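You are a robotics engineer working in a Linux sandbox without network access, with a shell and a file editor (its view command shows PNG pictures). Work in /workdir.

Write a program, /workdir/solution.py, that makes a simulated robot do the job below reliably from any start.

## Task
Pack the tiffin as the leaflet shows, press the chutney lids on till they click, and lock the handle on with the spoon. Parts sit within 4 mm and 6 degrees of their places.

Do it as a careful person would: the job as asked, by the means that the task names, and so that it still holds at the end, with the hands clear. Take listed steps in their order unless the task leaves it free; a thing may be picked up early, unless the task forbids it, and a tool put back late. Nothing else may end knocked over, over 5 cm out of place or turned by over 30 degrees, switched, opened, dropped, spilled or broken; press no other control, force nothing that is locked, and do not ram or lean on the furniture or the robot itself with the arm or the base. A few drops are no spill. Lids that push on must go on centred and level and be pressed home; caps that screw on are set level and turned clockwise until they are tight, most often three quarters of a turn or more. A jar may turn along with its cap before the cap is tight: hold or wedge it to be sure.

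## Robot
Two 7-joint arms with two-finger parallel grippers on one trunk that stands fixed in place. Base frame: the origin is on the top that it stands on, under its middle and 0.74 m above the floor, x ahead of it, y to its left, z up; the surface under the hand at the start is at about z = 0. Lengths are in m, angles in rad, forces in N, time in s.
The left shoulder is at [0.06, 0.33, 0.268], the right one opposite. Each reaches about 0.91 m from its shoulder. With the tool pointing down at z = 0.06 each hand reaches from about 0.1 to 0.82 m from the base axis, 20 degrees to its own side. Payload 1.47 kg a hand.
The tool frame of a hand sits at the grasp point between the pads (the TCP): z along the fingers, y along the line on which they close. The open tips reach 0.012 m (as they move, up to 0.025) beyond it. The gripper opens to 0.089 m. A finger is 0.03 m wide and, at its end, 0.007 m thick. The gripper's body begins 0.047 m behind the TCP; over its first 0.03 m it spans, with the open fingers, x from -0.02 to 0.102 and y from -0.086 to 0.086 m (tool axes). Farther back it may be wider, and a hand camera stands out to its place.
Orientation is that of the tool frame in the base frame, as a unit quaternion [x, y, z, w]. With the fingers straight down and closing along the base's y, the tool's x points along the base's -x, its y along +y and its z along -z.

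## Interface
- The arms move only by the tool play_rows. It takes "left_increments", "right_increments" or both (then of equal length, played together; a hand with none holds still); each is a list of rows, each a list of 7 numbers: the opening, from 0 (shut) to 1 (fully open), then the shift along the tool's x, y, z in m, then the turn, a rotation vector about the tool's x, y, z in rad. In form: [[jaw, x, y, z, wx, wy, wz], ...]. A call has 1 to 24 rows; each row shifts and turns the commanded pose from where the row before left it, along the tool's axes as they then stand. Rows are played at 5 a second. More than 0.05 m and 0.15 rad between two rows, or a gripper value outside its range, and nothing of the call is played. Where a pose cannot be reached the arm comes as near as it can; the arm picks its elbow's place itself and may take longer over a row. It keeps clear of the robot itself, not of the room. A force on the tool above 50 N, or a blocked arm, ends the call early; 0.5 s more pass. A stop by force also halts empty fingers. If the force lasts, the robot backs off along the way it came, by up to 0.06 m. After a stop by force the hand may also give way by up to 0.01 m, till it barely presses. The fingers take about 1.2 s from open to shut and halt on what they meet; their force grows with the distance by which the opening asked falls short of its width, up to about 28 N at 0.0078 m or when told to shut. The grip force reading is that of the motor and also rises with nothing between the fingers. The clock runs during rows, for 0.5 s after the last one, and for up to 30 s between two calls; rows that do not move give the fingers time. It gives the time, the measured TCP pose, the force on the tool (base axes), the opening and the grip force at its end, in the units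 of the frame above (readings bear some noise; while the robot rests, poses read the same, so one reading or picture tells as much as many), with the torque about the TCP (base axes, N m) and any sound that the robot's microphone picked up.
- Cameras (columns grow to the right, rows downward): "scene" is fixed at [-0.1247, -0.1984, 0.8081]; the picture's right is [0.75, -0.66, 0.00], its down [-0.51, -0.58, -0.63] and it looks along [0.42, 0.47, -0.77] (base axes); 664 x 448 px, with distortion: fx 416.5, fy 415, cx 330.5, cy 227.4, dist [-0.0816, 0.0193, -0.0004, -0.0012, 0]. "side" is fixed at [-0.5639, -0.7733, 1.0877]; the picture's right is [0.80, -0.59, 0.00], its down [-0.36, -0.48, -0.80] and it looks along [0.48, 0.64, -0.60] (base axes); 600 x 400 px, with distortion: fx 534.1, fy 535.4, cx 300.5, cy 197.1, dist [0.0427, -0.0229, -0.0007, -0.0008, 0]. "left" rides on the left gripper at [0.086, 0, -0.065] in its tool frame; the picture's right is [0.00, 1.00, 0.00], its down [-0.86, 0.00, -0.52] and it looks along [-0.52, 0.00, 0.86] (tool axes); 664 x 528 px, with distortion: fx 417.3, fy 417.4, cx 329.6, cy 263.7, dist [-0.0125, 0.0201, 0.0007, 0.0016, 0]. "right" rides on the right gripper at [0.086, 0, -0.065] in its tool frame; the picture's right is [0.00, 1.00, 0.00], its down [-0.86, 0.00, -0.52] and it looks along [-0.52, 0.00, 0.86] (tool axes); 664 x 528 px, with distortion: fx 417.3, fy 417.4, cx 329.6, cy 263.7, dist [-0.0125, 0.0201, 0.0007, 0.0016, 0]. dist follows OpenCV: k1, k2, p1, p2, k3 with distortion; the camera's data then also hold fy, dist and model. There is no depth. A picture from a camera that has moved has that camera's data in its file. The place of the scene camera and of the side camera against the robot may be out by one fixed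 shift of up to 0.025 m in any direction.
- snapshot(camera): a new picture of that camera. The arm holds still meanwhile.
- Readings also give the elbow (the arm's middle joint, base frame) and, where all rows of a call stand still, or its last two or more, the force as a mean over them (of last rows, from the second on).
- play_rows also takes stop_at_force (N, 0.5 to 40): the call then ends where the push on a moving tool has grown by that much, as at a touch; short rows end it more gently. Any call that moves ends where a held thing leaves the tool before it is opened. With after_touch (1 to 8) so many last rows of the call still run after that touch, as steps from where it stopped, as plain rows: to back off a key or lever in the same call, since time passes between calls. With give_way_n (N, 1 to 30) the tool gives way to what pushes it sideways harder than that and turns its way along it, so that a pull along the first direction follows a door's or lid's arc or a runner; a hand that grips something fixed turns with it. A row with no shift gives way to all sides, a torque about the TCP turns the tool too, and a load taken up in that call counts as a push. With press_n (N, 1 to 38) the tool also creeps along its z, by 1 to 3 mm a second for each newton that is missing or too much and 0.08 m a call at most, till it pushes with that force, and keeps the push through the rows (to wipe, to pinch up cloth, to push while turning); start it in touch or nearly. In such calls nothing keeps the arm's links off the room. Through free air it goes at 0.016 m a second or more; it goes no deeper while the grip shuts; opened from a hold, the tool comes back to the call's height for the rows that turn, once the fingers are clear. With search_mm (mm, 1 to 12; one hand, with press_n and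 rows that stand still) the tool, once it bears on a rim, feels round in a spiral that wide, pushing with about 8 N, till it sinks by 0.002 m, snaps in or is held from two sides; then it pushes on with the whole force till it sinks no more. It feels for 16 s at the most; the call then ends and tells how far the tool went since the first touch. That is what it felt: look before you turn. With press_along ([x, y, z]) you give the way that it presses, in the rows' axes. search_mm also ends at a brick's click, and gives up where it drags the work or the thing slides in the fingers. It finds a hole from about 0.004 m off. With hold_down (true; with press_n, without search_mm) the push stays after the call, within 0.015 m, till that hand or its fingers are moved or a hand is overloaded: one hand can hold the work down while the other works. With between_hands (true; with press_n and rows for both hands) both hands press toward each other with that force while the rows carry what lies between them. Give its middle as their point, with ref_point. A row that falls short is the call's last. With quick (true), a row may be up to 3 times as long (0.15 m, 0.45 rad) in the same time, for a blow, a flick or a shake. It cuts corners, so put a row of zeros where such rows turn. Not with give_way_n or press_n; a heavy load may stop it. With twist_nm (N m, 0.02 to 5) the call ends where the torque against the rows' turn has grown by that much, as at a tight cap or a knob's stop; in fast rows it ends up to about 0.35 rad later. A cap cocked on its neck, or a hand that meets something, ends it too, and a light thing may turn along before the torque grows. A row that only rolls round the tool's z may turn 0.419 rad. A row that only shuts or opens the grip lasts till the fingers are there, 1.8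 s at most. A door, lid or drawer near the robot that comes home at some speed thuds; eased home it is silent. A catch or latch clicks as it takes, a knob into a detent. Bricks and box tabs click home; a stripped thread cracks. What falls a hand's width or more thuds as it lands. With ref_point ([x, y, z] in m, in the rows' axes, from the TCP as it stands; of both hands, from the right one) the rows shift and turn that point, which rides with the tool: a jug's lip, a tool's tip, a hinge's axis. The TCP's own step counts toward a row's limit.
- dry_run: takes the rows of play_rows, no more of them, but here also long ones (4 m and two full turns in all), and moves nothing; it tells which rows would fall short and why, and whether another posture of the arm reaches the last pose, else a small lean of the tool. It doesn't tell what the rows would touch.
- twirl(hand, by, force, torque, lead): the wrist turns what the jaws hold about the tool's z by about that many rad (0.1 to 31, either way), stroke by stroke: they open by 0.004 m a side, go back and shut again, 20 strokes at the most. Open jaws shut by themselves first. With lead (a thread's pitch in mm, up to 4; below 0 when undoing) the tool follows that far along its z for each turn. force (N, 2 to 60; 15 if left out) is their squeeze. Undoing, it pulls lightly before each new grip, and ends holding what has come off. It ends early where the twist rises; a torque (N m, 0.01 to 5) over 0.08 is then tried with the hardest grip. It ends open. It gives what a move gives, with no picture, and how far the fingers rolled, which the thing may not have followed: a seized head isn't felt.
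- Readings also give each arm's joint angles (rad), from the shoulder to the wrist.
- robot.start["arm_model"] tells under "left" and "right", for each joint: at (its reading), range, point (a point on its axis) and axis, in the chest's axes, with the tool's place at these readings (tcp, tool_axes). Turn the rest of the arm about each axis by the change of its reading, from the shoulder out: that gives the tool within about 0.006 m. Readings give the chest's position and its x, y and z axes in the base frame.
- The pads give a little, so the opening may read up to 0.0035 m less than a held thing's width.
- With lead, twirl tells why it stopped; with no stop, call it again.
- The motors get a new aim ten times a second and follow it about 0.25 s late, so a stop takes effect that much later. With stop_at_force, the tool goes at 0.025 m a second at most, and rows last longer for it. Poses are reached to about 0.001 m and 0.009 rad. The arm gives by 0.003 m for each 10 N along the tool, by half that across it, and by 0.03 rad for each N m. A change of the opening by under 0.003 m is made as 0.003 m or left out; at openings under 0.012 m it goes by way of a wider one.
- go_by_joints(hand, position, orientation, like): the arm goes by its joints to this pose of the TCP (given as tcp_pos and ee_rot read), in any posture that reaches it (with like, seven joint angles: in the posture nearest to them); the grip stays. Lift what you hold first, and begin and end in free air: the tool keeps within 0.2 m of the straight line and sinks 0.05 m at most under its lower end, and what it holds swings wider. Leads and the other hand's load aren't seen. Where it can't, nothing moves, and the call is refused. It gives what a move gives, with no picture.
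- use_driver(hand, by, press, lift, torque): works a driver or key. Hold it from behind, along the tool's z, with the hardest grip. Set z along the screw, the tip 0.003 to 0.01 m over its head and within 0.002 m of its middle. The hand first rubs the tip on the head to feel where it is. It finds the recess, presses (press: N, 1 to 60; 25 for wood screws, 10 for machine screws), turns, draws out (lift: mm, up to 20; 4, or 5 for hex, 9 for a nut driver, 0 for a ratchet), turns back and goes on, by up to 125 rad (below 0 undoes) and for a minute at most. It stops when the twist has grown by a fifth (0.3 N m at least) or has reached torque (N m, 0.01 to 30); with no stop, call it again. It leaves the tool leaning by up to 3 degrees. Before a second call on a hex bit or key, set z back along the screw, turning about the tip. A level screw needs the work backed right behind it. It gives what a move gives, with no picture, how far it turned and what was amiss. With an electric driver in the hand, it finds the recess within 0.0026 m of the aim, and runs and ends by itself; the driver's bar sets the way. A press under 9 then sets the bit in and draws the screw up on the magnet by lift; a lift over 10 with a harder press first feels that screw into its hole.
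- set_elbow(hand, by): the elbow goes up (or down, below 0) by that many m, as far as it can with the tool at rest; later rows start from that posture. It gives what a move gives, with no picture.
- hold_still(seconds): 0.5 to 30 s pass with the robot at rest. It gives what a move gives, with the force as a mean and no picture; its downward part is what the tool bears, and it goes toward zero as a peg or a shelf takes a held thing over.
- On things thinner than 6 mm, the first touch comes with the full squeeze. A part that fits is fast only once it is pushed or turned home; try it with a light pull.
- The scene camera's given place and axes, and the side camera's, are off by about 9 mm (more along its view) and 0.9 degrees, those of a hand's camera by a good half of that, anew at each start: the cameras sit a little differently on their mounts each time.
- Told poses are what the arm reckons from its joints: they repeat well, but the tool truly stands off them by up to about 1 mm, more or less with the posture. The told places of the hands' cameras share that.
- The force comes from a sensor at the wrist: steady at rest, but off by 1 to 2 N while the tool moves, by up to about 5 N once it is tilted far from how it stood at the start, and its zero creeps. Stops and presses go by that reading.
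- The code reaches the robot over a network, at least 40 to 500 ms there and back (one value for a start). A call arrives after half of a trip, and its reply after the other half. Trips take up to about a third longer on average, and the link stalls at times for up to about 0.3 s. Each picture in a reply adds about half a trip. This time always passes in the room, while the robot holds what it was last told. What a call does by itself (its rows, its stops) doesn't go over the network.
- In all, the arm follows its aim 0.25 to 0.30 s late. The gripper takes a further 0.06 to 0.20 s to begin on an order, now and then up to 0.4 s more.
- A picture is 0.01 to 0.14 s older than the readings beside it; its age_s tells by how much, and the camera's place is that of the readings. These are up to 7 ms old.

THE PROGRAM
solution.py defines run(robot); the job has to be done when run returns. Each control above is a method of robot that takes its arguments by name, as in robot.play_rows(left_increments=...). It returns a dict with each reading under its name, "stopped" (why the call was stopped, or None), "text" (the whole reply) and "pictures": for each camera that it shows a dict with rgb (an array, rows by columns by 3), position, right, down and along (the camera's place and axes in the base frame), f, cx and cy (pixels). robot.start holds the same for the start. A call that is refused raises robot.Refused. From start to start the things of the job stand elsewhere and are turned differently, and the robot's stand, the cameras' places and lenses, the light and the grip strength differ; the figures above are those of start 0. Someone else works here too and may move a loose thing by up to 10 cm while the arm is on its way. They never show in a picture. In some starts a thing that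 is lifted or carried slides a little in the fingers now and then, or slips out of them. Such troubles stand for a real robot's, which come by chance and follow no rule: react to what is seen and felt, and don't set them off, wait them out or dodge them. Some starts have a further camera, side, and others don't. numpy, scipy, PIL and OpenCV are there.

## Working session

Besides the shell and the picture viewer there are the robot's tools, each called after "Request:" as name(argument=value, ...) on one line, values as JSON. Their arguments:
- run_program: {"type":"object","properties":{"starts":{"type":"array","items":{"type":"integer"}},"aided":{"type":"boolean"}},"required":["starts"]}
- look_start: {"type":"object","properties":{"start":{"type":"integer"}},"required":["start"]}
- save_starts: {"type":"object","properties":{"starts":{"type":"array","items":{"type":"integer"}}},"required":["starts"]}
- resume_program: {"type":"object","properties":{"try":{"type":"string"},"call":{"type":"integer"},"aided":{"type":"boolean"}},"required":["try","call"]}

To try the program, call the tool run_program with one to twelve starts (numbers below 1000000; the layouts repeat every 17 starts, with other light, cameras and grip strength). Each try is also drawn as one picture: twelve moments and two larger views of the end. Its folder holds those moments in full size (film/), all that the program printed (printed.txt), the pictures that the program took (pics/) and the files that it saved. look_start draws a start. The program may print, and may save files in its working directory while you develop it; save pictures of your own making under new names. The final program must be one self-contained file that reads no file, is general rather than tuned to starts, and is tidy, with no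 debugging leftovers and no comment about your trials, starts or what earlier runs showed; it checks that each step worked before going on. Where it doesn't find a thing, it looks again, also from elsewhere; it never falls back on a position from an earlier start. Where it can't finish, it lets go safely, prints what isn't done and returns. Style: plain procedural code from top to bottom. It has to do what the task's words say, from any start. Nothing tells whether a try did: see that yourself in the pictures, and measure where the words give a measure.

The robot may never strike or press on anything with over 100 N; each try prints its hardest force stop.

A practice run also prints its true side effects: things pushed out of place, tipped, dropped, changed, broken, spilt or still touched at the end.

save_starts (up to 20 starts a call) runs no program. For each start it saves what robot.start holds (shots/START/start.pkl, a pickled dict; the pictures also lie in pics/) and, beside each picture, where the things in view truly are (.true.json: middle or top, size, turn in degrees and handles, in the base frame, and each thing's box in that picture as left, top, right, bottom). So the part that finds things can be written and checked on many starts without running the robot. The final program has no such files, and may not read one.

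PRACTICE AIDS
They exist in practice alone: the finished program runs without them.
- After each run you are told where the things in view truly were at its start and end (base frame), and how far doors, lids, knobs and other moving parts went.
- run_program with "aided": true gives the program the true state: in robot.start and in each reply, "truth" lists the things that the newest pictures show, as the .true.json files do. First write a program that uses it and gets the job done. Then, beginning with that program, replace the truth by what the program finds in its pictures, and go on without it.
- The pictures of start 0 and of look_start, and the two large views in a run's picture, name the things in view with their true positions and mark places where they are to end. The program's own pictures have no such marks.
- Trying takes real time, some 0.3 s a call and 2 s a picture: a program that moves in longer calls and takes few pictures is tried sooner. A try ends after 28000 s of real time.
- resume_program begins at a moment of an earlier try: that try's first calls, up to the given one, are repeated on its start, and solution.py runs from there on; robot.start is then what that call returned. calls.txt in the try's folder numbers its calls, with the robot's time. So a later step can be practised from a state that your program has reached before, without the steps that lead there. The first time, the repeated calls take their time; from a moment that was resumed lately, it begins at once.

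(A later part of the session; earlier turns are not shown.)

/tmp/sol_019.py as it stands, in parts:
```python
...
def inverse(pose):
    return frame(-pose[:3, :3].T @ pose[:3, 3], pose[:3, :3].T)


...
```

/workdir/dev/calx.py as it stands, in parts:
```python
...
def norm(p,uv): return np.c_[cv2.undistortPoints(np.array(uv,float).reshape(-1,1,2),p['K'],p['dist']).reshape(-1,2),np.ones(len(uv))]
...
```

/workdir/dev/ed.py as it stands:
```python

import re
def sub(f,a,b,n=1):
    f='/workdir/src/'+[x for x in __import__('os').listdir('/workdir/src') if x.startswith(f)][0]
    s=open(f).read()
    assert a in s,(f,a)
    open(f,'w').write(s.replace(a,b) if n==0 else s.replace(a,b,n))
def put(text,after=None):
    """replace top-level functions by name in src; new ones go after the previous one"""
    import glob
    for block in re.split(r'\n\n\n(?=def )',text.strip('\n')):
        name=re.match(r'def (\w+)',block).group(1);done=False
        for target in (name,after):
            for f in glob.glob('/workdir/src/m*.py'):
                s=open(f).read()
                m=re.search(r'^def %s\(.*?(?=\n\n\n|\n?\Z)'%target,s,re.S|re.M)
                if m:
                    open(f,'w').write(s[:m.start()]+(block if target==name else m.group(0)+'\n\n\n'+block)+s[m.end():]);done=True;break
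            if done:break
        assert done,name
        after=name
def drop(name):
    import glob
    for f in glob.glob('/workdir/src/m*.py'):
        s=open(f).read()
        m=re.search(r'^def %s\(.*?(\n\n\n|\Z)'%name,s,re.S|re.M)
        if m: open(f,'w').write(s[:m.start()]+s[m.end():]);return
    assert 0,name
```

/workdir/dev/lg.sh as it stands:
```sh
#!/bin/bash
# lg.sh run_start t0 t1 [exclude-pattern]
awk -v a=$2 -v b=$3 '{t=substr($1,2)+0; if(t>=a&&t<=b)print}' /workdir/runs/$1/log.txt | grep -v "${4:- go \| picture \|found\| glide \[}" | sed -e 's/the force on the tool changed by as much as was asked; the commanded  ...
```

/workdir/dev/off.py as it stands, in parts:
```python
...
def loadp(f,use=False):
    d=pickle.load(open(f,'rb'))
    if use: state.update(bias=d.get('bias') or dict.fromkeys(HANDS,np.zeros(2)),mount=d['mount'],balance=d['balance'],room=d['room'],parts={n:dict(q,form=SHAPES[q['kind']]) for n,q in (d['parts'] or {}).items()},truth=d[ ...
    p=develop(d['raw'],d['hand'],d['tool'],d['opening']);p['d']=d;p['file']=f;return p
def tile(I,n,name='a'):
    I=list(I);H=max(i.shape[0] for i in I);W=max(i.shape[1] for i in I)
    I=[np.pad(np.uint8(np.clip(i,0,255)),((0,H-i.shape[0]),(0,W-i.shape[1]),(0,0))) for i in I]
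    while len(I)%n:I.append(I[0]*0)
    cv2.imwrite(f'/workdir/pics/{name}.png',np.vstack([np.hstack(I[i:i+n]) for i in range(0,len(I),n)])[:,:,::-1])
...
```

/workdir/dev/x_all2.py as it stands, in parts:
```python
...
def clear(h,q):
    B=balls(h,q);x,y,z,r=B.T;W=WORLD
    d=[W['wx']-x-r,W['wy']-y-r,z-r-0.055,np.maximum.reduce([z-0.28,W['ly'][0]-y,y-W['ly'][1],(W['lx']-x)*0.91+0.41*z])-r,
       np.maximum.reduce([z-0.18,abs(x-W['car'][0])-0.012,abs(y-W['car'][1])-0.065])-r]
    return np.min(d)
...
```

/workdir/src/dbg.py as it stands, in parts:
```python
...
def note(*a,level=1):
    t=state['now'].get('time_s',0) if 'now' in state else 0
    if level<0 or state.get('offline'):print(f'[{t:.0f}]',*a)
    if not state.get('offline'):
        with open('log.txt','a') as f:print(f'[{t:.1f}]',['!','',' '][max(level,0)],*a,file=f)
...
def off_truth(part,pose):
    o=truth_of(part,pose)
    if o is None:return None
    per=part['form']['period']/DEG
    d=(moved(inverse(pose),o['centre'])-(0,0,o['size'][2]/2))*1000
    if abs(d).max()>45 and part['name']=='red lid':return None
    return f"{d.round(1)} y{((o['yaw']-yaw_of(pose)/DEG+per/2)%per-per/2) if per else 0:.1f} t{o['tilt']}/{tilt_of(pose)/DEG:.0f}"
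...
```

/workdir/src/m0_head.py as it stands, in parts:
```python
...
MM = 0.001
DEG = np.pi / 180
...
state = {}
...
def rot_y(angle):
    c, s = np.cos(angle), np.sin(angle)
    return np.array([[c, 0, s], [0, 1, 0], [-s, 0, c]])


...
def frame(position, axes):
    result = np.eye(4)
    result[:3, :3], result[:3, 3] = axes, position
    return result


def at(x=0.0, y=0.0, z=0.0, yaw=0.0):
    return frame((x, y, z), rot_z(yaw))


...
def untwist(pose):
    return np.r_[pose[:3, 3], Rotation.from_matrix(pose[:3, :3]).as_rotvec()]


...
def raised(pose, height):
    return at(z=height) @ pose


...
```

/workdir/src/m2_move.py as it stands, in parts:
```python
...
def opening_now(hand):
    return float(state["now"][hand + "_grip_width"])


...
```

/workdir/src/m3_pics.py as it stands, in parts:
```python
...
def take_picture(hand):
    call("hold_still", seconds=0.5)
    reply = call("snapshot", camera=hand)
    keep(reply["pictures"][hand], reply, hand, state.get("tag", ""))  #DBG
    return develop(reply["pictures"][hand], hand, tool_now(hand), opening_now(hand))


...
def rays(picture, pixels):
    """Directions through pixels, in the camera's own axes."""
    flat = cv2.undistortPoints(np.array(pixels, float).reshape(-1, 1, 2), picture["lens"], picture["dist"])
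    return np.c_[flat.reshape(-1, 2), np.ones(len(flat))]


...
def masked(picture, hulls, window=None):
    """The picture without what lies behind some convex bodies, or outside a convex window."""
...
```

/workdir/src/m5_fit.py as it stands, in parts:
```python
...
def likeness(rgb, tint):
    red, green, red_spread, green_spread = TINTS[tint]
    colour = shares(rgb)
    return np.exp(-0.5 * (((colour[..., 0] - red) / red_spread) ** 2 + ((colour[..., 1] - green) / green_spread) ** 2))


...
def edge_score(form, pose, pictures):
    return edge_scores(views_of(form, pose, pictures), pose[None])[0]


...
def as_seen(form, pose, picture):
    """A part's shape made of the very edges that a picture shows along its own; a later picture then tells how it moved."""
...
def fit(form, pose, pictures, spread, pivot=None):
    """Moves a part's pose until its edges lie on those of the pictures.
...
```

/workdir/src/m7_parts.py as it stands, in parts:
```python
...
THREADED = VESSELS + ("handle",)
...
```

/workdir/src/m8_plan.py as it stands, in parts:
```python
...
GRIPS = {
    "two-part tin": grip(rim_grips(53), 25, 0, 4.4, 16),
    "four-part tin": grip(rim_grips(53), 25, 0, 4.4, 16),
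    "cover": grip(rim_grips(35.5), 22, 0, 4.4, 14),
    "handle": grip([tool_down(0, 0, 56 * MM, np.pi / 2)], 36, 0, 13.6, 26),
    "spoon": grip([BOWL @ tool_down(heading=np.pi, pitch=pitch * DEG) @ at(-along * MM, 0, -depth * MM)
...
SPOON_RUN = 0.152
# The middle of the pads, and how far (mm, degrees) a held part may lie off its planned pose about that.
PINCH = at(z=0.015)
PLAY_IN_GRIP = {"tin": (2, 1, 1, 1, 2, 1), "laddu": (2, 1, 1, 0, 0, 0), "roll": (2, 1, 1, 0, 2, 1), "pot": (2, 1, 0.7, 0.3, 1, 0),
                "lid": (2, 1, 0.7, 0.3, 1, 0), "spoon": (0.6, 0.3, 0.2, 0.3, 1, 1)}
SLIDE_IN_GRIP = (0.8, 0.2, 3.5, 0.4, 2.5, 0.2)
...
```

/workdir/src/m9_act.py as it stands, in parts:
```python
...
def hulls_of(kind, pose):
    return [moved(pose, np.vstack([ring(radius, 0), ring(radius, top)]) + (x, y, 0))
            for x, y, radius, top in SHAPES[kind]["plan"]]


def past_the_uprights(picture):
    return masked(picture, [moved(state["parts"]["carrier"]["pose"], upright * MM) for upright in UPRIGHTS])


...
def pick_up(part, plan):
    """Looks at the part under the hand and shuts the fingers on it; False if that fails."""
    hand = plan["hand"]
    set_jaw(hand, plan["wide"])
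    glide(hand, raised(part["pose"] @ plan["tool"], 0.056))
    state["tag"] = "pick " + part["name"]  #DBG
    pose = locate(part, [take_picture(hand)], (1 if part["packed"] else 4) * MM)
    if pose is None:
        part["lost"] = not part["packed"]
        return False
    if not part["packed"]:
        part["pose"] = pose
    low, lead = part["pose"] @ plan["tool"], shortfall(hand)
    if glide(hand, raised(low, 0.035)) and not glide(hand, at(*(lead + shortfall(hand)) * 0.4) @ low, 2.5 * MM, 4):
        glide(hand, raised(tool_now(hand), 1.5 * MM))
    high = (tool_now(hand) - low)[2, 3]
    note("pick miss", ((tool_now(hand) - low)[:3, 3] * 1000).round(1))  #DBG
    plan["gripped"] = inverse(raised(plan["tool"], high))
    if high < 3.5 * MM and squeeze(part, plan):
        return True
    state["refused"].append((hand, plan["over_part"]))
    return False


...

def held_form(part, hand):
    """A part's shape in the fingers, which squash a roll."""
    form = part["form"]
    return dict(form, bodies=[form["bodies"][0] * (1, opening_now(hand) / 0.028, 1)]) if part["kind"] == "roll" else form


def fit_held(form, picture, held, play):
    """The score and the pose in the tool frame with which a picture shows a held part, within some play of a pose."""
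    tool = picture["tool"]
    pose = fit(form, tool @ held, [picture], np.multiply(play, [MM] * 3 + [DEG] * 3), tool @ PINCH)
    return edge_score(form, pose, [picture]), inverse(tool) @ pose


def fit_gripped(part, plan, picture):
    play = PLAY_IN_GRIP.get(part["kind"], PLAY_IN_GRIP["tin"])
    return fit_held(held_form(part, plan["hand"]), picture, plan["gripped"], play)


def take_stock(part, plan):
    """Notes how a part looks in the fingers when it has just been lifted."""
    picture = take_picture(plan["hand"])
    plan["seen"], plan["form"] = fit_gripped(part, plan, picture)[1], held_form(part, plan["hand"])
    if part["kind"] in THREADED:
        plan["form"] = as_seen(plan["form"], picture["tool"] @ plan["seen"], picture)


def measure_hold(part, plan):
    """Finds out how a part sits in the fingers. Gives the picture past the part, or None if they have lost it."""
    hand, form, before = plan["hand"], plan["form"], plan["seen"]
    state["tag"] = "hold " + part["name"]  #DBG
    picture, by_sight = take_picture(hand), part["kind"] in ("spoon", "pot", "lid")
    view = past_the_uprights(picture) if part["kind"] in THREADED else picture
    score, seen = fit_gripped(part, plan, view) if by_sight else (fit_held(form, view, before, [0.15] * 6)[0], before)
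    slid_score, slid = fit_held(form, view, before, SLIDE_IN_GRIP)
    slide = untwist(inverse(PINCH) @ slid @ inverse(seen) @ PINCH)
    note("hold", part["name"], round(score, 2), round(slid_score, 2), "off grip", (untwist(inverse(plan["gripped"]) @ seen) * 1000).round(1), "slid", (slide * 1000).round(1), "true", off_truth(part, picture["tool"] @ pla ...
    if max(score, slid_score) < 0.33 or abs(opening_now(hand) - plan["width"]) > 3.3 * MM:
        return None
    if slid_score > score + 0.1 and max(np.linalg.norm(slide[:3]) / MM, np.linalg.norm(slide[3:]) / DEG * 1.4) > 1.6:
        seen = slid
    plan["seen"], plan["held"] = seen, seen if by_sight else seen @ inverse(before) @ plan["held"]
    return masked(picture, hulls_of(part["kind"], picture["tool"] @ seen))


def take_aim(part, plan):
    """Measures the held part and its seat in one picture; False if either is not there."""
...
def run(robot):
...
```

View /workdir/pics/a.png

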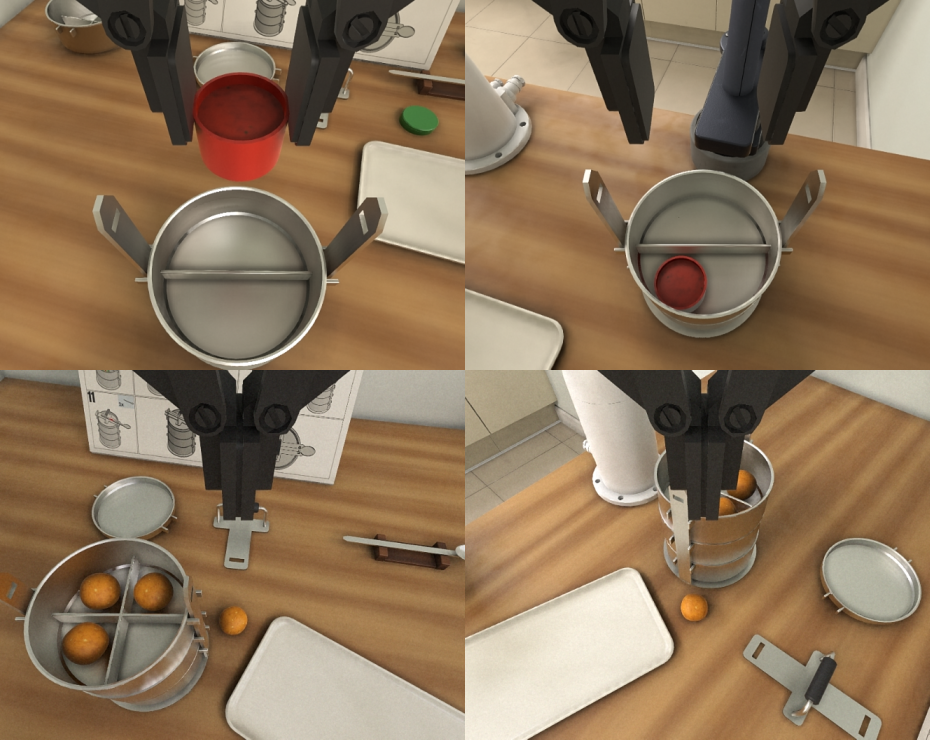

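```bash
cd /workdir; grep "picture.*spoon" runs/058_start68/log.txt; grep -h "hold spoon" runs/05[78]_start*/log.txt | sed 's/  */ /g' | cut -c1-140; cat > /tmp/v.py <<'E'
exec(open('dev/off.py').read())
I=[]
import re
N=[int(l.split()[2]) for l in open('runs/058_start68/log.txt') if 'picture' in l and 'spoon' in l]
for n in N[1:4]:
    p=loadp(f'runs/058_start68/p{n:03d}.pkl',True)
    I.append(cv2.resize(p['raw'][::-1,::-1][:300,200:460],None,fx=1.5,fy=1.5,interpolation=cv2.INTER_CUBIC))
tile(I,3)
E
python3 /tmp/v.py
```

```text
[2146.2]   picture 158 left pick spoon
[2156.1]   picture 159 left pick spoon
[2169.1]   picture 160 left hold spoon
[2171.2]   picture 161 left hold spoon
[2295.1]   picture 168 left pick spoon
[2304.8]   picture 169 left pick spoon
[2317.9]   picture 170 left hold spoon
[2319.8]   picture 171 left hold spoon
[2443.0]   picture 178 left pick spoon
[2452.7]   picture 179 left pick spoon
[2465.6]   picture 180 left hold spoon
[2467.6]   picture 181 left hold spoon
[2507.1]   picture 184 left pick spoon
[2901.2] picture 217 right hold spoon
[2901.2] hold spoon 0.76 0.76 off grip [ -0.8 1. 0.3 -5.1 -1.4 -14.9] slid [ 0.4 0.1 -0.4 -0.3 1.1 0.8] true [-0.3 2.2 1.1] y-1.0 t0/0 0.026
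[2901.2] track carrier 0.85 moved [-0.6 0.3 0. 0. -0. -2.2] true [0.9 0.2 0.3] y0.1 t0/0 hold spoon
[2903.4] picture 218 right hold spoon
[2903.4] hold spoon 0.83 0.83 off grip [ -0.5 0.9 0.2 -6. -1.4 -15.4] slid [ 0.1 -0. -0.1 -0.4 0.3 0.1] true [0. 2.1 0.7] y-0.9 t0/0 0.0268
[2903.4] track carrier 0.84 moved [-0.5 0.2 0. -0. -0. -1.6] true [0.8 0.3 0.3] y0.0 t0/0 hold spoon
[2356.3] picture 158 left hold spoon
[2356.3] hold spoon 0.78 0.78 off grip [ -1.1 -0.6 -0.4 1.3 -14.5 6.4] slid [-0. -0. 0. -2.1 -0.1 0.8] true [-0.3 0. 0. ] y0.6 t1/0 0.028
[2356.3] track carrier 0.64 moved [-0.7 0.3 0. -0. -0. 11.3] true [ 0.2 -0.2 0.7] y-0.2 t0/0 hold spoon
[2359.2] picture 159 left hold spoon
[2359.2] hold spoon 0.78 0.77 off grip [ -0.8 -0.5 -0.6 1.4 -17.2 6.3] slid [ 0.1 0. -0.1 0.6 0.6 -0.1] true [-0.6 0.3 -0.7] y0.6 t0/1 0.028
[2359.2] track carrier 0.7 moved [-0.7 0.3 0. -0. -0. 12.5] true [ 0.2 -0.2 0.7] y-0.3 t0/0 hold spoon
[2256.9] picture 177 right hold spoon
[2256.9] hold spoon 0.61 0.61 off grip [-0.2 -0.1 -0.4 -0.9 -7.4 0.1] slid [-0. 0.1 0. -0.7 -0. 0.8] true [-0.5 0.5 -0.3] y-0.1 t1/0 0.0275
[2256.9] track carrier 0.93 moved [-0.5 0.1 0. -0. -0. -2.9] true [1. 0.3 0.9] y0.3 t0/0 hold spoon
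[2258.9] picture 178 right hold spoon
[2258.9] hold spoon 0.64 0.64 off grip [-0.4 -0.1 -0.4 -1.5 -9.2 -1.1] slid [ 0.5 -0. -0.4 0. 1.6 -0.2] true [-0.4 -0.1 0.3] y0.3 t0/0 0.027
[2258.9] track carrier 0.91 moved [-0.5 0. 0. -0. -0. -3.3] true [1. 0.4 0.9] y0.3 t0/0 hold spoon
[2434.8] picture 180 left hold spoon
[2434.8] hold spoon 0.63 0.63 off grip [-0.4 -0. -0.5 0.4 -9.9 -1.9] slid [-0.1 -0. 0.1 -0.5 -0.1 0.2] true [-0.3 -0.2 -0.4] y0.2 t1/0 0.027
[2434.8] track carrier 0.9 moved [-0.5 0.2 0. 0. -0. 1.3] true [ 0.3 0.2 -0.1] y0.1 t0/0 hold spoon
[2437.3] picture 181 left hold spoon
[2437.3] hold spoon 0.67 0.67 off grip [ -0.6 0.4 -0.6 -0.1 -12.5 -3. ] slid [ 0.3 0. -0.3 1.7 1. -0.3] true [-0.7 -0. -1. ] y0.2 t0/1 0.027
[2437.3] track carrier 0.79 moved [-0.6 0.5 0. -0. -0. -0.8] true [ 0.4 -0. -0.1] y0.2 t0/0 hold spoon
[2976.5] picture 199 right hold spoon
[2976.5] hold spoon 0.69 0.69 off grip [ 1.4 0.3 -2.2 -4.5 -24.2 -10. ] slid [-1. 0. 1.1 0.5 -7.4 0.2] true None 0.0281
[2976.5] track carrier 0.67 moved [-1.2 0.3 0. 0. -0. -2.2] true None hold spoon
[2979.6] picture 200 right hold spoon
[2979.6] hold spoon 0.67 0.71 off grip [ 1.5 0.3 -2.3 -4.5 -26.8 -9.1] slid [ -1.7 0. 1.9 -0.2 -18.6 1.3] true None 0.0281
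[2979.6] track carrier 0.67 moved [-0.5 0.1 0. -0. -0. -0.6] true None hold spoon
[2217.7] picture 163 left hold spoon
[2217.7] hold spoon 0.76 0.76 off grip [-0.2 -0.1 -0.2 -0.7 -4.2 -0.7] slid [ 0.2 0. -0.2 -0.1 0.5 0.2] true None 0.0267
[2217.7] track carrier 0.9 moved [-0.9 -0.2 0. 0. -0. 1.7] true None hold spoon
[2219.7] picture 164 left hold spoon
[2219.7] hold spoon 0.75 0.75 off grip [ 0. -0. -0.4 -0.7 -5.6 -1. ] slid [-0.2 0. 0.2 -0. -0.5 0.2] true None 0.0267
[2219.7] track carrier 0.81 moved [-1. -0.1 0. -0. -0. 2. ] true None hold spoon
[2169.1] picture 160 left hold spoon
[2169.1] hold spoon 0.41 0.51 off grip [ 0.2 0.2 -0.7 -4. -7.8 -4.6] slid [ 0.2 0.1 -1.9 1.6 -63.1 -0.3] true None 0.0267
[2169.1] track carrier 0.9 moved [-0.1 0.2 0. -0. -0. 1.8] true None hold spoon
[2171.2] picture 161 left hold spoon
[2171.2] hold spoon 0.39 0.5 off grip [ 0.4 0.3 -0.8 -4.2 -5.4 -7.1] slid [ -0.1 -0.1 -9.3 2. -99.1 -2.9] true None 0.0267
[2171.2] track carrier 0.9 moved [-0.2 0.1 0. -0. -0. 1.5] true None hold spoon
[2317.9] picture 170 left hold spoon
[2317.9] hold spoon 0.37 0.47 off grip [-0.2 -0.4 -0.3 4.3 -6.9 6.3] slid [ -0.2 0.2 -5.9 0.1 -25.1 3.5] true None 0.0267
[2317.9] track carrier 0.79 moved [-0.9 0. 0. -0. -0. 0. ] true None hold spoon
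[2319.8] picture 171 left hold spoon
[2319.8] hold spoon 0.43 0.55 off grip [ 0.1 -0.4 -0.6 1.1 -7.9 4.7] slid [ -0.6 -0.1 -7.4 4.9 -30.9 -2.4] true None 0.0267
[2319.8] track carrier 0.89 moved [-0.7 0.1 0. -0. -0. 0.5] true None hold spoon
[2465.6] picture 180 left hold spoon
[2465.6] hold spoon 0.46 0.51 off grip [ -0.5 0.3 -0.4 -3.4 -11.6 -4.7] slid [ -0.2 0.1 -1.6 3.3 -70.5 -1.5] true None 0.0267
[2465.6] track carrier 0.77 moved [-0.4 -0.1 -0. -0. -0. 0.9] true None hold spoon
[2467.6] picture 181 left hold spoon
[2467.6] hold spoon 0.49 0.49 off grip [-0.5 0.2 -0.2 -2.1 -9. -3.8] slid [-0.2 0. 0.2 -0.8 -0.1 1.1] true None 0.0267
[2467.6] track carrier 0.83 moved [-0.5 0. -0. -0. -0. -0.7] true None hold spoon
[2098.1] picture 162 left hold spoon
[2098.1] hold spoon 0.87 0.87 off grip [-0.6 0.1 0.1 -0.3 -3.9 -2.4] slid [ 0.3 -0. -0.4 -1.2 1.3 0.4] true None 0.0273
[2098.1] track carrier 0.8 moved [-0.7 -0.3 0. 0. -0. 1.5] true None hold spoon
[2100.2] picture 163 left hold spoon
[2100.2] hold spoon 0.88 0.88 off grip [-0.3 0.4 -0.2 -0.3 -6.2 -2.9] slid [-0. 0. 0. 1.2 -0.1 -0.3] true None 0.0273
[2100.2] track carrier 0.8 moved [-0.3 -0.1 -0. 0. 0. -0.2] true None hold spoon
[2082.2] picture 166 right hold spoon
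[2082.2] hold spoon 0.59 0.59 off grip [ -0.6 -0.3 -0.6 -0.5 -12. 3.1] slid [-0.2 0.1 0.2 -0.3 -0.5 0.6] true None 0.0277
[2082.2] track carrier 0.66 moved [-0.8 -0.2 0. 0. -0. 2.4] true None hold spoon
[2084.2] picture 167 right hold spoon
[2084.2] hold spoon 0.63 0.63 off grip [ -0.7 -0.6 -0.7 -0.6 -14.1 4.2] slid [-0.1 -0. 0.1 -1.7 -0.3 0.5] true None 0.0277
[2084.2] track carrier 0.69 moved [-0.7 -0.3 0. 0. -0. 3.3] true None hold spoon
[2224.3] picture 158 right hold spoon
[2224.3] hold spoon 0.86 0.86 off grip [-0.8 0.4 -0.2 -2.5 -7.3 -2.7] slid [-0.1 -0. 0.1 0. -0.3 -0.2] true None 0.0276
[2224.3] track carrier 0.72 moved [-0.3 0.5 -0. -0. 0. 0.9] true None hold spoon
[2227.1] picture 159 right hold spoon
[2227.1] hold spoon 0.8 0.81 off grip [-0.4 0.4 -0.6 -1.4 -9.9 -2.7] slid [-0.6 -0. 0.6 -1.6 -1.7 0.5] true None 0.0276
[2227.1] track carrier 0.75 moved [ 0. 0.4 -0. -0. 0. 2.6] true None hold spoon
```

View /workdir/pics/a.png

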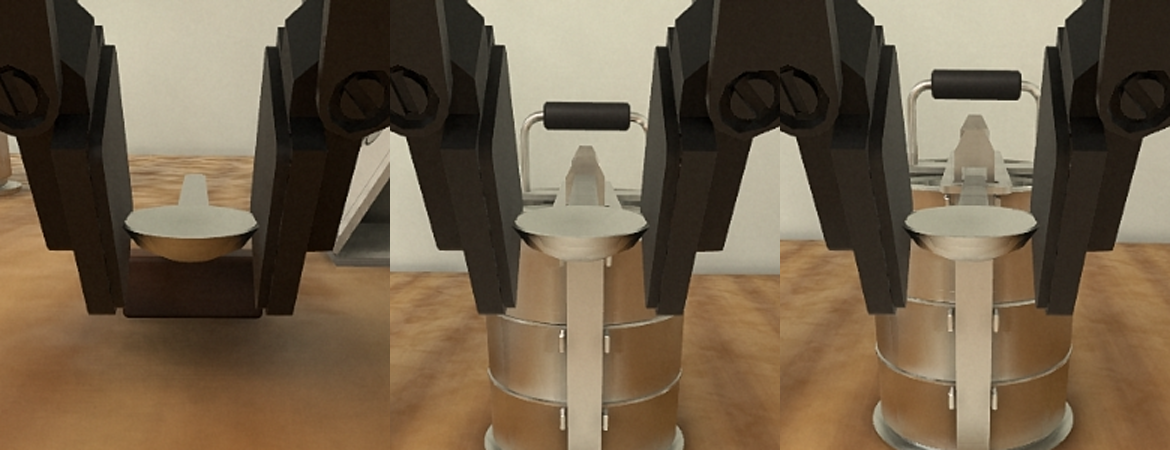

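```bash
cd /workdir; python3 - <<'E'
exec(open('dev/ed.py').read())
put('''def pinch_of(tool):
    """A level frame in the middle of the pads, with y along the line on which they close."""
    return tool @ frame((0, 0, 0.015), rot_y(-np.arcsin(tool[2, 0])))
''',after='held_form')
put('''def fit_held(form, picture, held, play):
    """The score and the pose in the tool frame with which a picture shows a held part, within some play of a pose."""
    tool = picture["tool"]
    pose = fit(form, tool @ held, [picture], np.multiply(play, [MM] * 3 + [DEG] * 3), pinch_of(tool))
    return edge_score(form, pose, [picture]), inverse(tool) @ pose
''')
put('''def take_stock(part, plan):
    """Notes how a part looks in the fingers when it has just been lifted."""
    picture = take_picture(plan["hand"])
    plan["seen"], plan["form"] = fit_gripped(part, plan, picture), held_form(part, plan["hand"])
    if part["tint"] == "steel":
        plan["form"] = as_seen(plan["form"], picture["tool"] @ plan["seen"], picture)
''')
put('''def fit_gripped(part, plan, picture):
    play = PLAY_IN_GRIP.get(part["kind"], PLAY_IN_GRIP["tin"])
    return fit_held(held_form(part, plan["hand"]), picture, plan["gripped"], play)[1]
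''')
put('''def measure_hold(part, plan):
    """Finds out how a part sits in the fingers. Gives the picture past the part, or None if they have lost it."""
    hand, form, before = plan["hand"], plan["form"], plan["seen"]
    state["tag"] = "hold " + part["name"]  #DBG
    picture = take_picture(hand)
    view, tool = past_the_uprights(picture) if part["kind"] in THREADED else picture, picture["tool"]
    still_score = fit_held(form, view, before, [0.15] * 6)[0]
    slid_score, slid = fit_held(form, view, before, SLIDE_IN_GRIP)
    pinch = inverse(tool) @ pinch_of(tool)
    shift, turn = np.linalg.norm(untwist(inverse(pinch) @ slid @ inverse(before) @ pinch).reshape(2, 3), axis=1)
    note("hold", part["name"], round(still_score, 2), round(slid_score, 2), "slid", (untwist(inverse(pinch) @ slid @ inverse(before) @ pinch) * 1000).round(1), "true", off_truth(part, picture["tool"] @ plan["gripped"]), opening_now(hand))  #DBG
    if max(still_score, slid_score) < 0.3 or abs(opening_now(hand) - plan["width"]) > 3.3 * MM:
        return None
    if slid_score > still_score + 0.1 and (shift > 1.6 * MM or turn > 1.15 * DEG):
        note("SLID", part["name"], level=0)  #DBG
        plan["seen"], plan["gripped"] = slid, slid @ inverse(before) @ plan["gripped"]
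    plan["held"] = fit_gripped(part, plan, view) if part["kind"] in ("spoon", "pot", "lid") else plan["gripped"]
    return masked(picture, hulls_of(part["kind"], tool @ plan["seen"]))
''')
sub('m8','''# The middle of the pads, and how far (mm, degrees) a held part may lie off its planned pose about that.
PINCH = at(z=0.015)
''','''# How far (mm, degrees) a held part may lie off its planned pose, and how far it may slide, about the middle of the pads.
''')
E
cat > dev/t_hold.py <<'E'
exec(open('dev/off.py').read())
import re,multiprocessing as mp
kinds=sys.argv[1].split(',')
def work(run):
    out=[]
    L=[l.split(None,4) for l in open(run+'/log.txt') if re.match(r'\[[\d.]+\]\s+picture',l)]
    L=[(int(l[2]),l[4].strip() if len(l)>4 else '') for l in L]
    for i,(n,tag) in enumerate(L[:-1]):
        if tag.startswith('pick ') and L[i+1][1].startswith('hold '):
            name=tag[5:]
            if not any(k in name for k in kinds):continue
            p=loadp(f'{run}/p{n:03d}.pkl',True);part=state['parts'][name];h=p['hand']
            state['now'][h+'_grip_width']=p['opening']
            plan=dict(hand=h,gripped=inverse(raised(p['tool'],-6*MM))@part['pose'],width=GRIPS[part['kind']]['width'])
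            g0=plan['gripped']
            globals()['take_picture']=lambda hand:p
            take_stock(part,plan)
            lines=[]
            globals()['note']=lambda *a,**k:lines.append(' '.join(map(str,a[2:6])) if a[0]=='hold' else 'SLID')
            s=f"{run[-11:]} {name} pitch {-np.arcsin(p['tool'][2,0])/DEG:.0f} stock {(untwist(inverse(g0)@plan['seen'])*1000).round(1)}"
            j=i+1
            while j<len(L) and L[j][1].startswith('hold ') and j<i+4:
                p=loadp(f'{run}/p{L[j][0]:03d}.pkl',True);state['now'][h+'_grip_width']=p['opening'];state['truth']=None
                r=measure_hold(part,plan)
                s+='\n     '+' '.join(lines)+(' LOST' if r is None else f" held {(untwist(inverse(g0)@plan['held'])*1000).round(1)}");lines.clear();j+=1
            out.append(re.sub(' +',' ',s))
    return out
with mp.Pool(4) as P:
    for o in P.map(work,sorted(glob.glob(sys.argv[2]))):
        for s in o:print(s)
E
nproc; python3 dev/t_hold.py spoon 'runs/05[78]_*'
```

```text
2
057_start60 spoon pitch 18 stock [ 0.2 0.7 0.2 -0.9 0.6 -13.7]
 0.56 0.56 slid [-0.4 -0.2 0.1 -1.1 1.4 0.4] held [ -0.2 0.9 0. -1. -1.2 -13.7]
 0.6 0.6 slid [-0.3 -0.2 0.3 -2.6 1.3 0.3] held [ 0.2 0.9 -0.1 -1.6 -1.3 -14.1]
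057_start61 spoon pitch 18 stock [-0.9 -0.3 -0. -0.5 -3.3 4.3]
 0.68 0.68 slid [-0.1 0.2 0.4 -0.5 7.1 -1.3] held [ -0.6 -0.6 -0.8 -0.2 -12.1 5.7]
 0.62 0.67 slid [ 0.1 0. 0.4 0.4 10. -1.2] held [ -0.2 -0.4 -1. 0.2 -14.9 5.5]
057_start63 spoon pitch 18 stock [-1.2 0.2 0.6 -0.3 1.2 -4.6]
 0.53 0.54 slid [-0.3 -0.2 0.4 -0.1 6.6 -0.6] held [-1. 0.3 -0.1 -0.6 -6.1 -3.8]
 0.52 0.54 slid [-0. -0.1 0. -0.4 9.7 0.6] held [-1.2 0.3 -0. -0.7 -7.3 -5. ]
057_start64 spoon pitch 18 stock [-1.3 0.3 0.8 -0.2 3.4 -3.6]
 0.46 0.51 slid [-0.1 0.1 0.6 2.6 11.3 -0.5] held [-0.5 0. -0.4 0.3 -9.4 -2.8]
 0.48 0.52 slid [-0.1 -0.2 0.5 1.6 13.9 0.4] held [ -0.7 0.4 -0.5 -0.1 -12.1 -4. ]
058_start65 spoon pitch 18 stock [ 1.2 0.3 -1.1 -0.2 -8.6 -7. ]
 0.6 0.61 slid [-0. -0. 0.1 0.9 6.3 0.7] held [ 1.9 0.3 -2.3 -1.3 -27.6 -7.5]
 0.58 0.59 slid [-0.1 -0.1 0.2 0.5 8.5 -0. ] held [ 0.2 0.4 -1.5 -0.1 -21.6 -7. ]
058_start66 spoon pitch 18 stock [-0.7 -0.3 0.3 0. 1. 2.3]
 0.63 0.63 slid [-0.1 0. -0.2 -1.6 2.8 -0.1] held [-1. -0.4 0.2 -0.4 -1.4 2.6]
 0.61 0.62 slid [-0.2 -0.1 0.1 -1.6 3.5 0.2] held [-0.8 -0.3 0. -0.6 -2.9 2.2]
058_start68 spoon pitch 35 stock [-0. 0.2 -0.3 -0.7 -5. -3.7]
 0.26 0.34 slid [ 0.2 0.2 1.4 -0.7 -70.7 0.5] held [ -0.3 0.2 -0.5 -1.2 -10.2 -3.3]
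 0.29 0.29 slid [ 0.2 -0. -0.1 -3.2 1.9 2. ] LOST
058_start68 spoon pitch 35 stock [ 0.2 -0.1 -0.5 -1.4 -4.8 1.5]
 0.26 0.33 slid [ -0. -0.1 -1.3 0. -63.8 4.4] held [ 0.2 -0.2 -0.7 -1.4 -8.3 2.1]
 0.29 0.35 slid [ 0.3 0.1 -1. -6.1 -57.9 1.2] held [ 0. -0.7 1.4 0.1 18.2 10.8]
058_start68 spoon pitch 35 stock [-0.1 -0.1 -0.3 -0.1 -4.7 -0.8]
 0.32 0.37 slid [ 0.3 0. 1.6 -0.8 -76.5 3.5] held [-0.1 0.3 -0.6 -0.4 -8.9 -4.2]
 0.32 0.35 slid [ -0.1 -0. 1.9 1.5 -65.2 0.9] held [-0.1 0.2 -0.4 0.4 -6.3 -3.5]
058_start70 spoon pitch 18 stock [-0.3 0.1 0.2 -0.5 1. -6. ]
 0.81 0.8 slid [-0. 0.2 -0.5 -0.6 3.3 -1.3] held [-0.8 -0.2 0.2 -0.9 -1. -4.5]
 0.81 0.81 slid [-0. -0. -0.1 -0.1 4.6 -0.8] held [-0.4 0. -0. -0.5 -3.4 -4.9]
058_start71 spoon pitch 18 stock [-0.2 -0.6 -0. 0.1 -1.2 6.3]
 0.54 0.55 slid [-0.3 -0.2 0.1 -0.3 4.7 0.6] held [-0.4 -0.4 -0.4 0.2 -6. 5.5]
 0.57 0.57 slid [-0.2 -0. -0.1 -0.3 6.7 -0.5] held [-0.4 -0.7 -0.5 0.1 -8.1 6.7]
058_start72 spoon pitch 18 stock [ 0.4 -0.3 -0.8 0.8 -6.6 -2.7]
 0.66 0.66 slid [-0. -0. -0.4 -2.7 4.9 -0.3] held [ -0.1 -0.3 -0.9 -1.1 -10.7 -2.2]
 0.64 0.64 slid [ 0. 0. 0. -1.9 6.7 -0.2] held [ 0.4 -0.3 -1.3 -0.2 -13.5 -2.3]
```

```bash
cd /workdir; python3 - <<'E'
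exec(open('dev/ed.py').read())
sub('m9','''    if max(still_score, slid_score) < 0.3 or abs(opening_now(hand) - plan["width"]) > 3.3 * MM:
        return None
    if slid_score > still_score + 0.1 and (shift''','''    if abs(opening_now(hand) - plan["width"]) > 3.3 * MM or part["tint"] != "steel" and max(still_score, slid_score) < 0.33:
        return None
    if slid_score > max(still_score + 0.1, 0.42) and (shift''')
E
dev/lg.sh 058_start65 2300 2360 "route\| go \|picture" | cut -c1-170| head -24; echo; dev/lg.sh 058_start71 1762 1830 "route\| go \|picture" | cut -c1-170 | head -30; python3 dev/t_hold.py pot,lid,roll,laddu,tin,cover,handle 'runs/058_*' | grep -B2 "SLID\|LOST" | cut -c1-150 | head -60
```

```text
[2305.8] glide [189.5 26. 197.4] [-0.1 0.1 0.2 -0. -0. -1. ] [-0.1 0.2 0.8] 0.0326
[2307.2] track third laddu 0.68 moved [ 0.7 0.2 0. -0. 0. 0. ] true None pick third laddu
[2309.5] glide [189.5 26. 176.4] [-0. 0.2 0.5 -0. -0. -1. ] [0. 0.1 0.6] 0.0326
[2313.0] glide [189.4 26. 141.6] [-0.2 0.5 0.1 -0. -0. -1. ] [-0.2 -0.7 1.9] 0.0329
[2313.0] pick miss [ 0.4 -0.1 0.1]
[2315.5] grip 0.027 0.0292 4.5 [-0.4 -0.8 3.3]
[2317.2] said play_rows stopped in row 4 (right hand): the held thing left the tool; the commanded pose is now the measured one
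[2317.2] glide stop [-0.1 -0.4 -0.6] [-0.2 -0.3 1.1]
[2319.1] glide [193.9 25.8 144.7] [ 0.5 0.1 -0.5 1.2 1.6 0. ] [-0.7 -0.3 1.3] 0.0266
[2320.7] said play_rows stopped in row 2 (right hand): FORCE
[2320.7] glide stop [0.2 0.4 1.8] [-0.2 -0.2 1. ]
[2326.9] glide [193.9 25.8 235.2] [ 0.2 -0.2 -0.4 1.2 1.6 0. ] [-0.4 0.1 0.7] 0.0318
[2338.7] track carrier 0.78 moved [-0.1 0. 0. -0. 0. 0.1] true None inspect
[2338.7] track upper tin 0.91 moved [-0.1 1.3 -0. -0. -0. 5.8] true None inspect
[2338.7] track first laddu 0.8 moved [-0.3 -0.1 0. -0. -0. -0. ] true None inspect
[2338.7] track second laddu 0.77 moved [-0.1 -0.4 -0. 0. -0. 0. ] true None inspect
[2338.7] track third laddu 0.79 moved [-0.5 -3.9 0. -0. 0. 0. ] true None inspect
[2338.7] ! third laddu r seen [-0.5 -3.2] true None
[2338.7] plan third laddu 3.9 right [ 1.2189 -0.3054 -0. 2.3321 0. 1.1148 2.5466] [ 1.2192 -0.3086 -0. 2.335 -0. 1.1152 2.9134] False
[2349.1] glide [190.8 26.4 197.4] [-0.1 -0.1 -0.2 -4. -1.9 4.9] [-0.2 0. 0.5] 0.0318
[2350.4] track third laddu 0.75 moved [ 0.2 -0.6 0. 0. -0. 0. ] true None pick third laddu
[2352.8] glide [190.8 26.4 176.4] [-0. -0.2 0.2 -4. -1.9 4.9] [-0.2 -0.1 0.5] 0.0318
[2356.3] glide [190.7 26.3 141.4] [-0.5 -0.4 -0.1 -3.7 -4.7 4.9] [0. 0.3 1.4] 0.0318
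[2356.3] pick miss [0.2 0.5 0.1]

[1763.3] glide [276.6 -14.8 176.9] [ 0.7 0.4 -0.2 2.8 0.1 -1.7] [-0.3 -0.2 0. ] 0.0323
[1766.7] glide [276.4 -15.4 141.7] [ 0.8 0.6 0. 2.8 0.1 -1.7] [-0.3 0.1 -0.1] 0.0323
[1766.7] pick miss [ 0.3 0.3 -0.2]
[1768.1] grip 0.027 0.0277 2.4 [-0.5 0.1 1.4]
[1771.0] grip 0.0262 0.0264 1.9 [-0.4 0.1 2.3]
[1774.0] grip 0.0254 0.0264 4.6 [-0.7 0.2 2.6]
[1775.4] said play_rows stopped in row 5 (right hand): the held thing left the tool; the commanded pose is now the measured one
[1775.4] glide stop [ 0.7 0. -0.1] [-0.5 0.1 0. ]
[1777.2] glide [273.3 -12.2 145.3] [ 0. 0.4 -0.3 0. -0. -0. ] [-0.2 0. -0.1] 0.0241
[1778.5] said play_rows stopped in row 2 (right hand): FORCE
[1778.5] glide stop [-0.4 0.6 0.6] [ 0. 0.1 -0.1]
[1784.3] glide [273.1 -12.3 235.2] [ 0.3 0.1 -0.9 -0. 0. 0. ] [-0.5 0.2 -0.3] 0.032
[1794.6] track carrier 0.71 moved [ 0. -0.1 -0.1 0. 0. -3.9] true None inspect
[1794.6] track upper tin 0.91 moved [ 0. 0.4 0.1 -0. 0. 6.8] true None inspect
[1794.6] track first laddu 0.78 moved [ 0.2 -0. 0. -0. 0. 0. ] true None inspect
[1794.6] track second laddu 0.82 moved [ 0.3 -0.2 0. 0. 0. 0. ] true None inspect
[1794.6] track third laddu 0.82 moved [-0.3 0.3 0. -0. -0. 0. ] true None inspect
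[1794.6] track fourth laddu 0.78 moved [-0.7 -2.4 0. 0. 0. 0. ] true None inspect
[1794.6] ! fourth laddu r seen [-0.7 -2.3] true None
 0.8 0.83 slid [ 1.4 0.2 -1. -0.5 4.3 -0.3] held [-0. -0. 0. 0. 0. 0.]
058_start65 fourth laddu pitch -0 stock [-1.4 -0.1 0.9 -0. -0. 0. ]
 0.55 0.69 slid [ 1.4 0.1 -1.9 -1.5 7.8 -0.3] SLID held [-1.6 0.2 1.8 1.5 7.8 0.3]
--
 0.63 0.71 slid [ 1.7 -0. -0.3 0.5 -16.5 0.2] held [ 0. -0. 0. 0. -0. 0.]
058_start66 middle tin pitch 0 stock [-0.7 -0.3 -1.3 9.2 21.7 -1.2]
 0.24 0.84 slid [ -1.1 -0.1 5.9 2. -11.4 3.5] SLID held [ 1.4 -0.2 -5.8 -2. -11.4 -3.5]
--
 0.79 0.86 slid [ 0.4 0. -0.3 1.6 -27.7 -0. ] held [ -0.8 0.2 0.3 -0.9 -25.4 -0. ]
058_start66 green lid pitch 28 stock [-1.4 0.3 0.5 2.7 2.5 0. ]
 0.05 0.79 slid [-0.1 -0.2 5.7 -4.2 78.3 -0.3] SLID held [-2.4 0.2 -4.7 7.1 80.2 0.7]
--
 0.84 0.84 slid [ 0. 0. 0.1 4.6 -2. 0.1] held [ 0. 0. -0. 0. 0. 0.]
058_start67 red pot pitch 0 stock [ 0.4 -0.4 -0. -1.4 -0.2 -0. ]
 0.16 0.84 slid [-0.2 0.3 9.1 -2.7 -6.2 -0.2] SLID held [ 1. 0.1 -9.2 3.3 -7.9 0.2]
 -0.04 0.5 slid [ -0.7 0.1 -16. -1.6 62.2 -0. ] LOST
--
 0.77 0.77 slid [-0.2 -0.3 0.8 3.1 -5.2 0.4] held [ 0.7 -0.6 -1.6 -3.9 -2.8 -0. ]
058_start67 red lid pitch -0 stock [-0.4 0.4 0.1 -0.5 -0.6 0. ]
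 0.01 0.76 slid [ 0.3 -0.2 3.2 3. 0.7 0.2] SLID held [-0.7 0.1 -3.1 -3.6 -0.8 -0.2]
--
 0.73 0.74 slid [-0.1 -0.2 0.4 -2.1 5.2 0.2] held [-0.6 -0. -3.4 -0.8 5. -0.2]
058_start67 red lid pitch -0 stock [-0.1 0.1 0.8 -0.4 1.2 0. ]
 0.4 0.69 slid [-0.1 -0. 2. 0.1 1.2 -0. ] SLID held [ 0.2 0.1 -1.4 0.6 -2.4 0. ]
 0.7 0.7 slid [-0.1 0. -0.2 -0.7 -0.4 0.1] held [ 0.3 0.1 -1.2 0.3 -1.1 0. ]
 0.14 0.53 slid [-0.1 -0.1 -2.8 -7.8 6.1 -0.1] SLID held [ 0. -0.2 1.6 12.9 8. 0.1]
--
 0.7 0.71 slid [-0.3 0.3 -0.1 0.6 -3.8 0.2] held [-0.1 0.7 0.4 -1.6 -1.9 0. ]
 0.67 0.68 slid [-0.1 -0.1 0.1 4.1 1.4 -0.1] held [-0.4 0.2 0.3 -3.1 3.3 -0. ]
 0.3 0.61 slid [ -0.3 -0.2 -2. -14.1 6. -0.2] SLID held [-0.1 0.3 2.2 22.9 6.1 0. ]
--
 0.71 0.71 slid [ 0.1 0.2 0.3 -0.4 -2.3 0.1] held [-0.7 0.5 -0.1 -0.1 1. 0. ]
 0.65 0.66 slid [-0.1 -0.1 0.5 1.8 -4.1 -0.1] held [-0.6 0.2 -0.3 -0.7 0.2 -0. ]
 0.25 0.57 slid [ -0.3 -0.1 -2. -11.6 -0.5 -0.1] SLID held [-0.4 0.2 2.2 17.2 -0.9 0.1]
--
 0.68 0.7 slid [ 0. -0.5 0.3 1.6 -4. -0.5] held [-0.1 -0.4 0.2 0.7 -0.5 0. ]
 0.66 0.66 slid [ 0.1 -0.4 0.1 3.4 -2.6 -0.3] held [-0.1 -0.3 0.3 -0.8 -1.7 0. ]
 0.37 0.56 slid [ -0.1 -0. -1.9 -12.7 -6.8 -0.1] SLID held [ 0.3 0.3 2. 20.7 -9.1 0.2]
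--
 0.78 0.78 slid [-0.5 0. -0.3 -0.7 -1.7 -0. ] held [ 0.4 0.5 0.6 0.6 -3.9 0. ]
 0.53 0.54 slid [-0.4 -0.1 -0.3 1.1 -3.1 0.2] held [ 0.4 0.2 0.5 0.5 -5.3 0. ]
 0.4 0.61 slid [ -0. -0.1 -0.8 12.9 -37. 0.1] SLID held [ 0.6 -0.2 1.1 -18. -44. 0. ]
--
 0.8 0.81 slid [-0.5 -0.5 -0.2 1.9 2.6 0.5] held [ 0.4 -0.4 0.7 0.1 -2.9 0. ]
 0.52 0.54 slid [-0.4 -0.1 -0.2 1.8 -3.7 0.1] held [ 0.6 -0. 0.5 0.3 -8.3 0. ]
 0.45 0.67 slid [ 0.1 -0.2 -1.5 19. -15. 0.1] SLID held [ -0.1 -0.4 2.1 -28.6 -19.3 -0.4]
--
058_start69 lower tin pitch -0 stock [-0.1 1.2 -1. 8.6 10.7 3.3]
 0.8 0.8 slid [ 0.1 -0. 0.4 3.5 3.4 1.7] held [-0. 0. 0. 0. 0. 0.]
 0.26 0.74 slid [ 0. -0.2 4.7 1.9 10. 4.7] SLID held [-0.7 -0.3 -4.6 -2. 10. -4.7]
--
 0.66 0.68 slid [ 0.8 -0.1 -0.2 1. 14.8 0.1] held [ 0. 0. 0. 0. -0. -0.]
058_start69 second laddu pitch -0 stock [-2.4 1. 2.2 0. -0. 0. ]
 0.06 0.17 slid [ 0.3 -0. 3.6 0.2 12. 0. ] LOST
 0.08 0.22 slid [ 0.2 -0. 5.8 0.2 11.8 0. ] LOST
--
 0.79 0.8 slid [-0.2 0.1 0.3 -3.6 -2.4 -2.3] held [ 0. 0. 0. -0. -0. 0.]
058_start71 first laddu pitch 0 stock [-3.3 -0. 2.9 0. 0. -0. ]
 0.68 0.85 slid [ 1.5 -0.1 -2.4 1. -7.9 -0.4] SLID held [-1.3 -0.1 2.3 -1. -7.9 0.4]
```

```bash
cd /workdir; grep -n "picture.*search" runs/054_start53/log.txt | head -4; grep -h "! search" runs/05[4-8]*/log.txt | awk '{k=$4" "$5; s=($5 ~ /^[0-9]/)?$6:$7; if($5 ~ /^[0-9]/)k=$4; else k=$5; a[k]=a[k]" "s} END{for(k in a)print k,a[k]}' | cut -c1-260; cat > /tmp/v.py <<'E'
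exec(open('dev/off.py').read())
N=[int(l.split()[2]) for l in open('runs/054_start53/log.txt') if 'picture' in l and 'search' in l]
I=[]
for n in N:
    p=loadp(f'runs/054_start53/p{n:03d}.pkl',True)
    m=cv2.morphologyEx(np.uint8(likeness(p['rgb'],'red')>0.4),cv2.MORPH_OPEN,np.ones((13,13)))
    k,lab,st,c=cv2.connectedComponentsWithStats(m)
    for j in range(1,k):
        d=p['pose'][:3,:3]@rays(p,[c[j]])[0];P=p['pose'][:3,3]+d*(0.02-p['pose'][2,3])/d[2]
        print(n,st[j,4],P.round(3),end='; ')
        x,y=np.int32(c[j]);a=np.pad(p['raw'],((40,40),(40,40),(0,0)))[y:y+80,x:x+80]
        I.append(cv2.resize(a,None,fx=2,fy=2,interpolation=cv2.INTER_CUBIC)[::-1,::-1])
tile(I[:24],8)
E
python3 /tmp/v.py | cut -c1-1200
```

```text
702:[1121.9]   picture 87 right search
705:[1126.6]   picture 88 right search
708:[1131.4]   picture 89 right search
716:[1140.6]   picture 90 left search
laddu  0.71 0.75 0.71 0.69 0.76 0.71 0.7 0.73 0.71 0.69 0.74 0.73 0.71 0.77 0.75 0.74 0.79 0.78 0.77 0.76 0.77 0.77 0.78 0.77 0.77 0.8 0.73 0.71 0.7 0.74 0.73 0.79 0.76 0.76 0.7 0.76 0.74 0.78 0.77 0.75 0.73 0.73 0.7 0.78 0.77 0.77 0.76 0.7 0.69
tin  0.91 0.87 0.86 0.92 0.91
lid  0.79 0.8 0.8 0.81 0.81 0.8 0.82 0.8
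pot  0.84
spoon  0.96 0.96 0.95 0.95 0.95
handle  0.88 0.88 0.88 0.87 0.87 0.87 0.85 0.85 0.86 0.87 0.87 0.87 0.88 0.88 0.88 0.87
cover  0.93 0.93
87 1724 [ 0.616 -0.022  0.02 ]; 88 2145 [ 0.616 -0.022  0.02 ]; 88 1619 [0.451 0.04  0.02 ]; 89 2483 [0.442 0.032 0.02 ]; 89 1862 [ 0.617 -0.021  0.02 ]; 96 1954 [0.428 0.049 0.02 ]; 97 916 [0.436 0.053 0.02 ]; 98 1959 [0.448 0.051 0.02 ]; 98 1343 [ 0.615 -0.027  0.02 ]; 101 250 [ 0.473 -0.591  0.02 ]; 102 4321 [0.437 0.035 0.02 ]; 102 1949 [ 0.616 -0.021  0.02 ]; 103 1898 [ 0.616 -0.021  0.02 ]; 103 271 [0.416 0.03  0.02 ]; 106 1449 [0.431 0.05  0.02 ]; 106 627 [ 0.479 -0.649  0.02 ]; 107 3463 [0.438 0.039 0.02 ]; 107 1644 [ 0.616 -0.018  0.02 ]; 112 1423 [0.433 0.061 0.02 ]; 114 1427 [0.424 0.044 0.02 ]; 114 398 [ 0.61  -0.016  0.02 ]; 115 2718 [0.432 0.048 0.02 ]; 118 1536 [ 0.616 -0.021  0.02 ]; 119 502 [0.445 0.013 0.02 ]; 120 1079 [ 0.617 -0.023  0.02 ]; 120 575 [0.445 0.025 0.02 ]; 121 784 [ 0.495 -0.689  0.02 ]; 122 265 [ 0.505 -0.684  0.02 ]; 123 335 [0.415 0.049 0.02 ]; 124 1835 [ 0.616 -0.018  0.02 ]; 124 2086 [0.432 0.041 0.02 ]; 125 1580 [ 0.618 -0.021  0.02 ]; 125 1114 [0.446 0.031 0.02 ]; 
```

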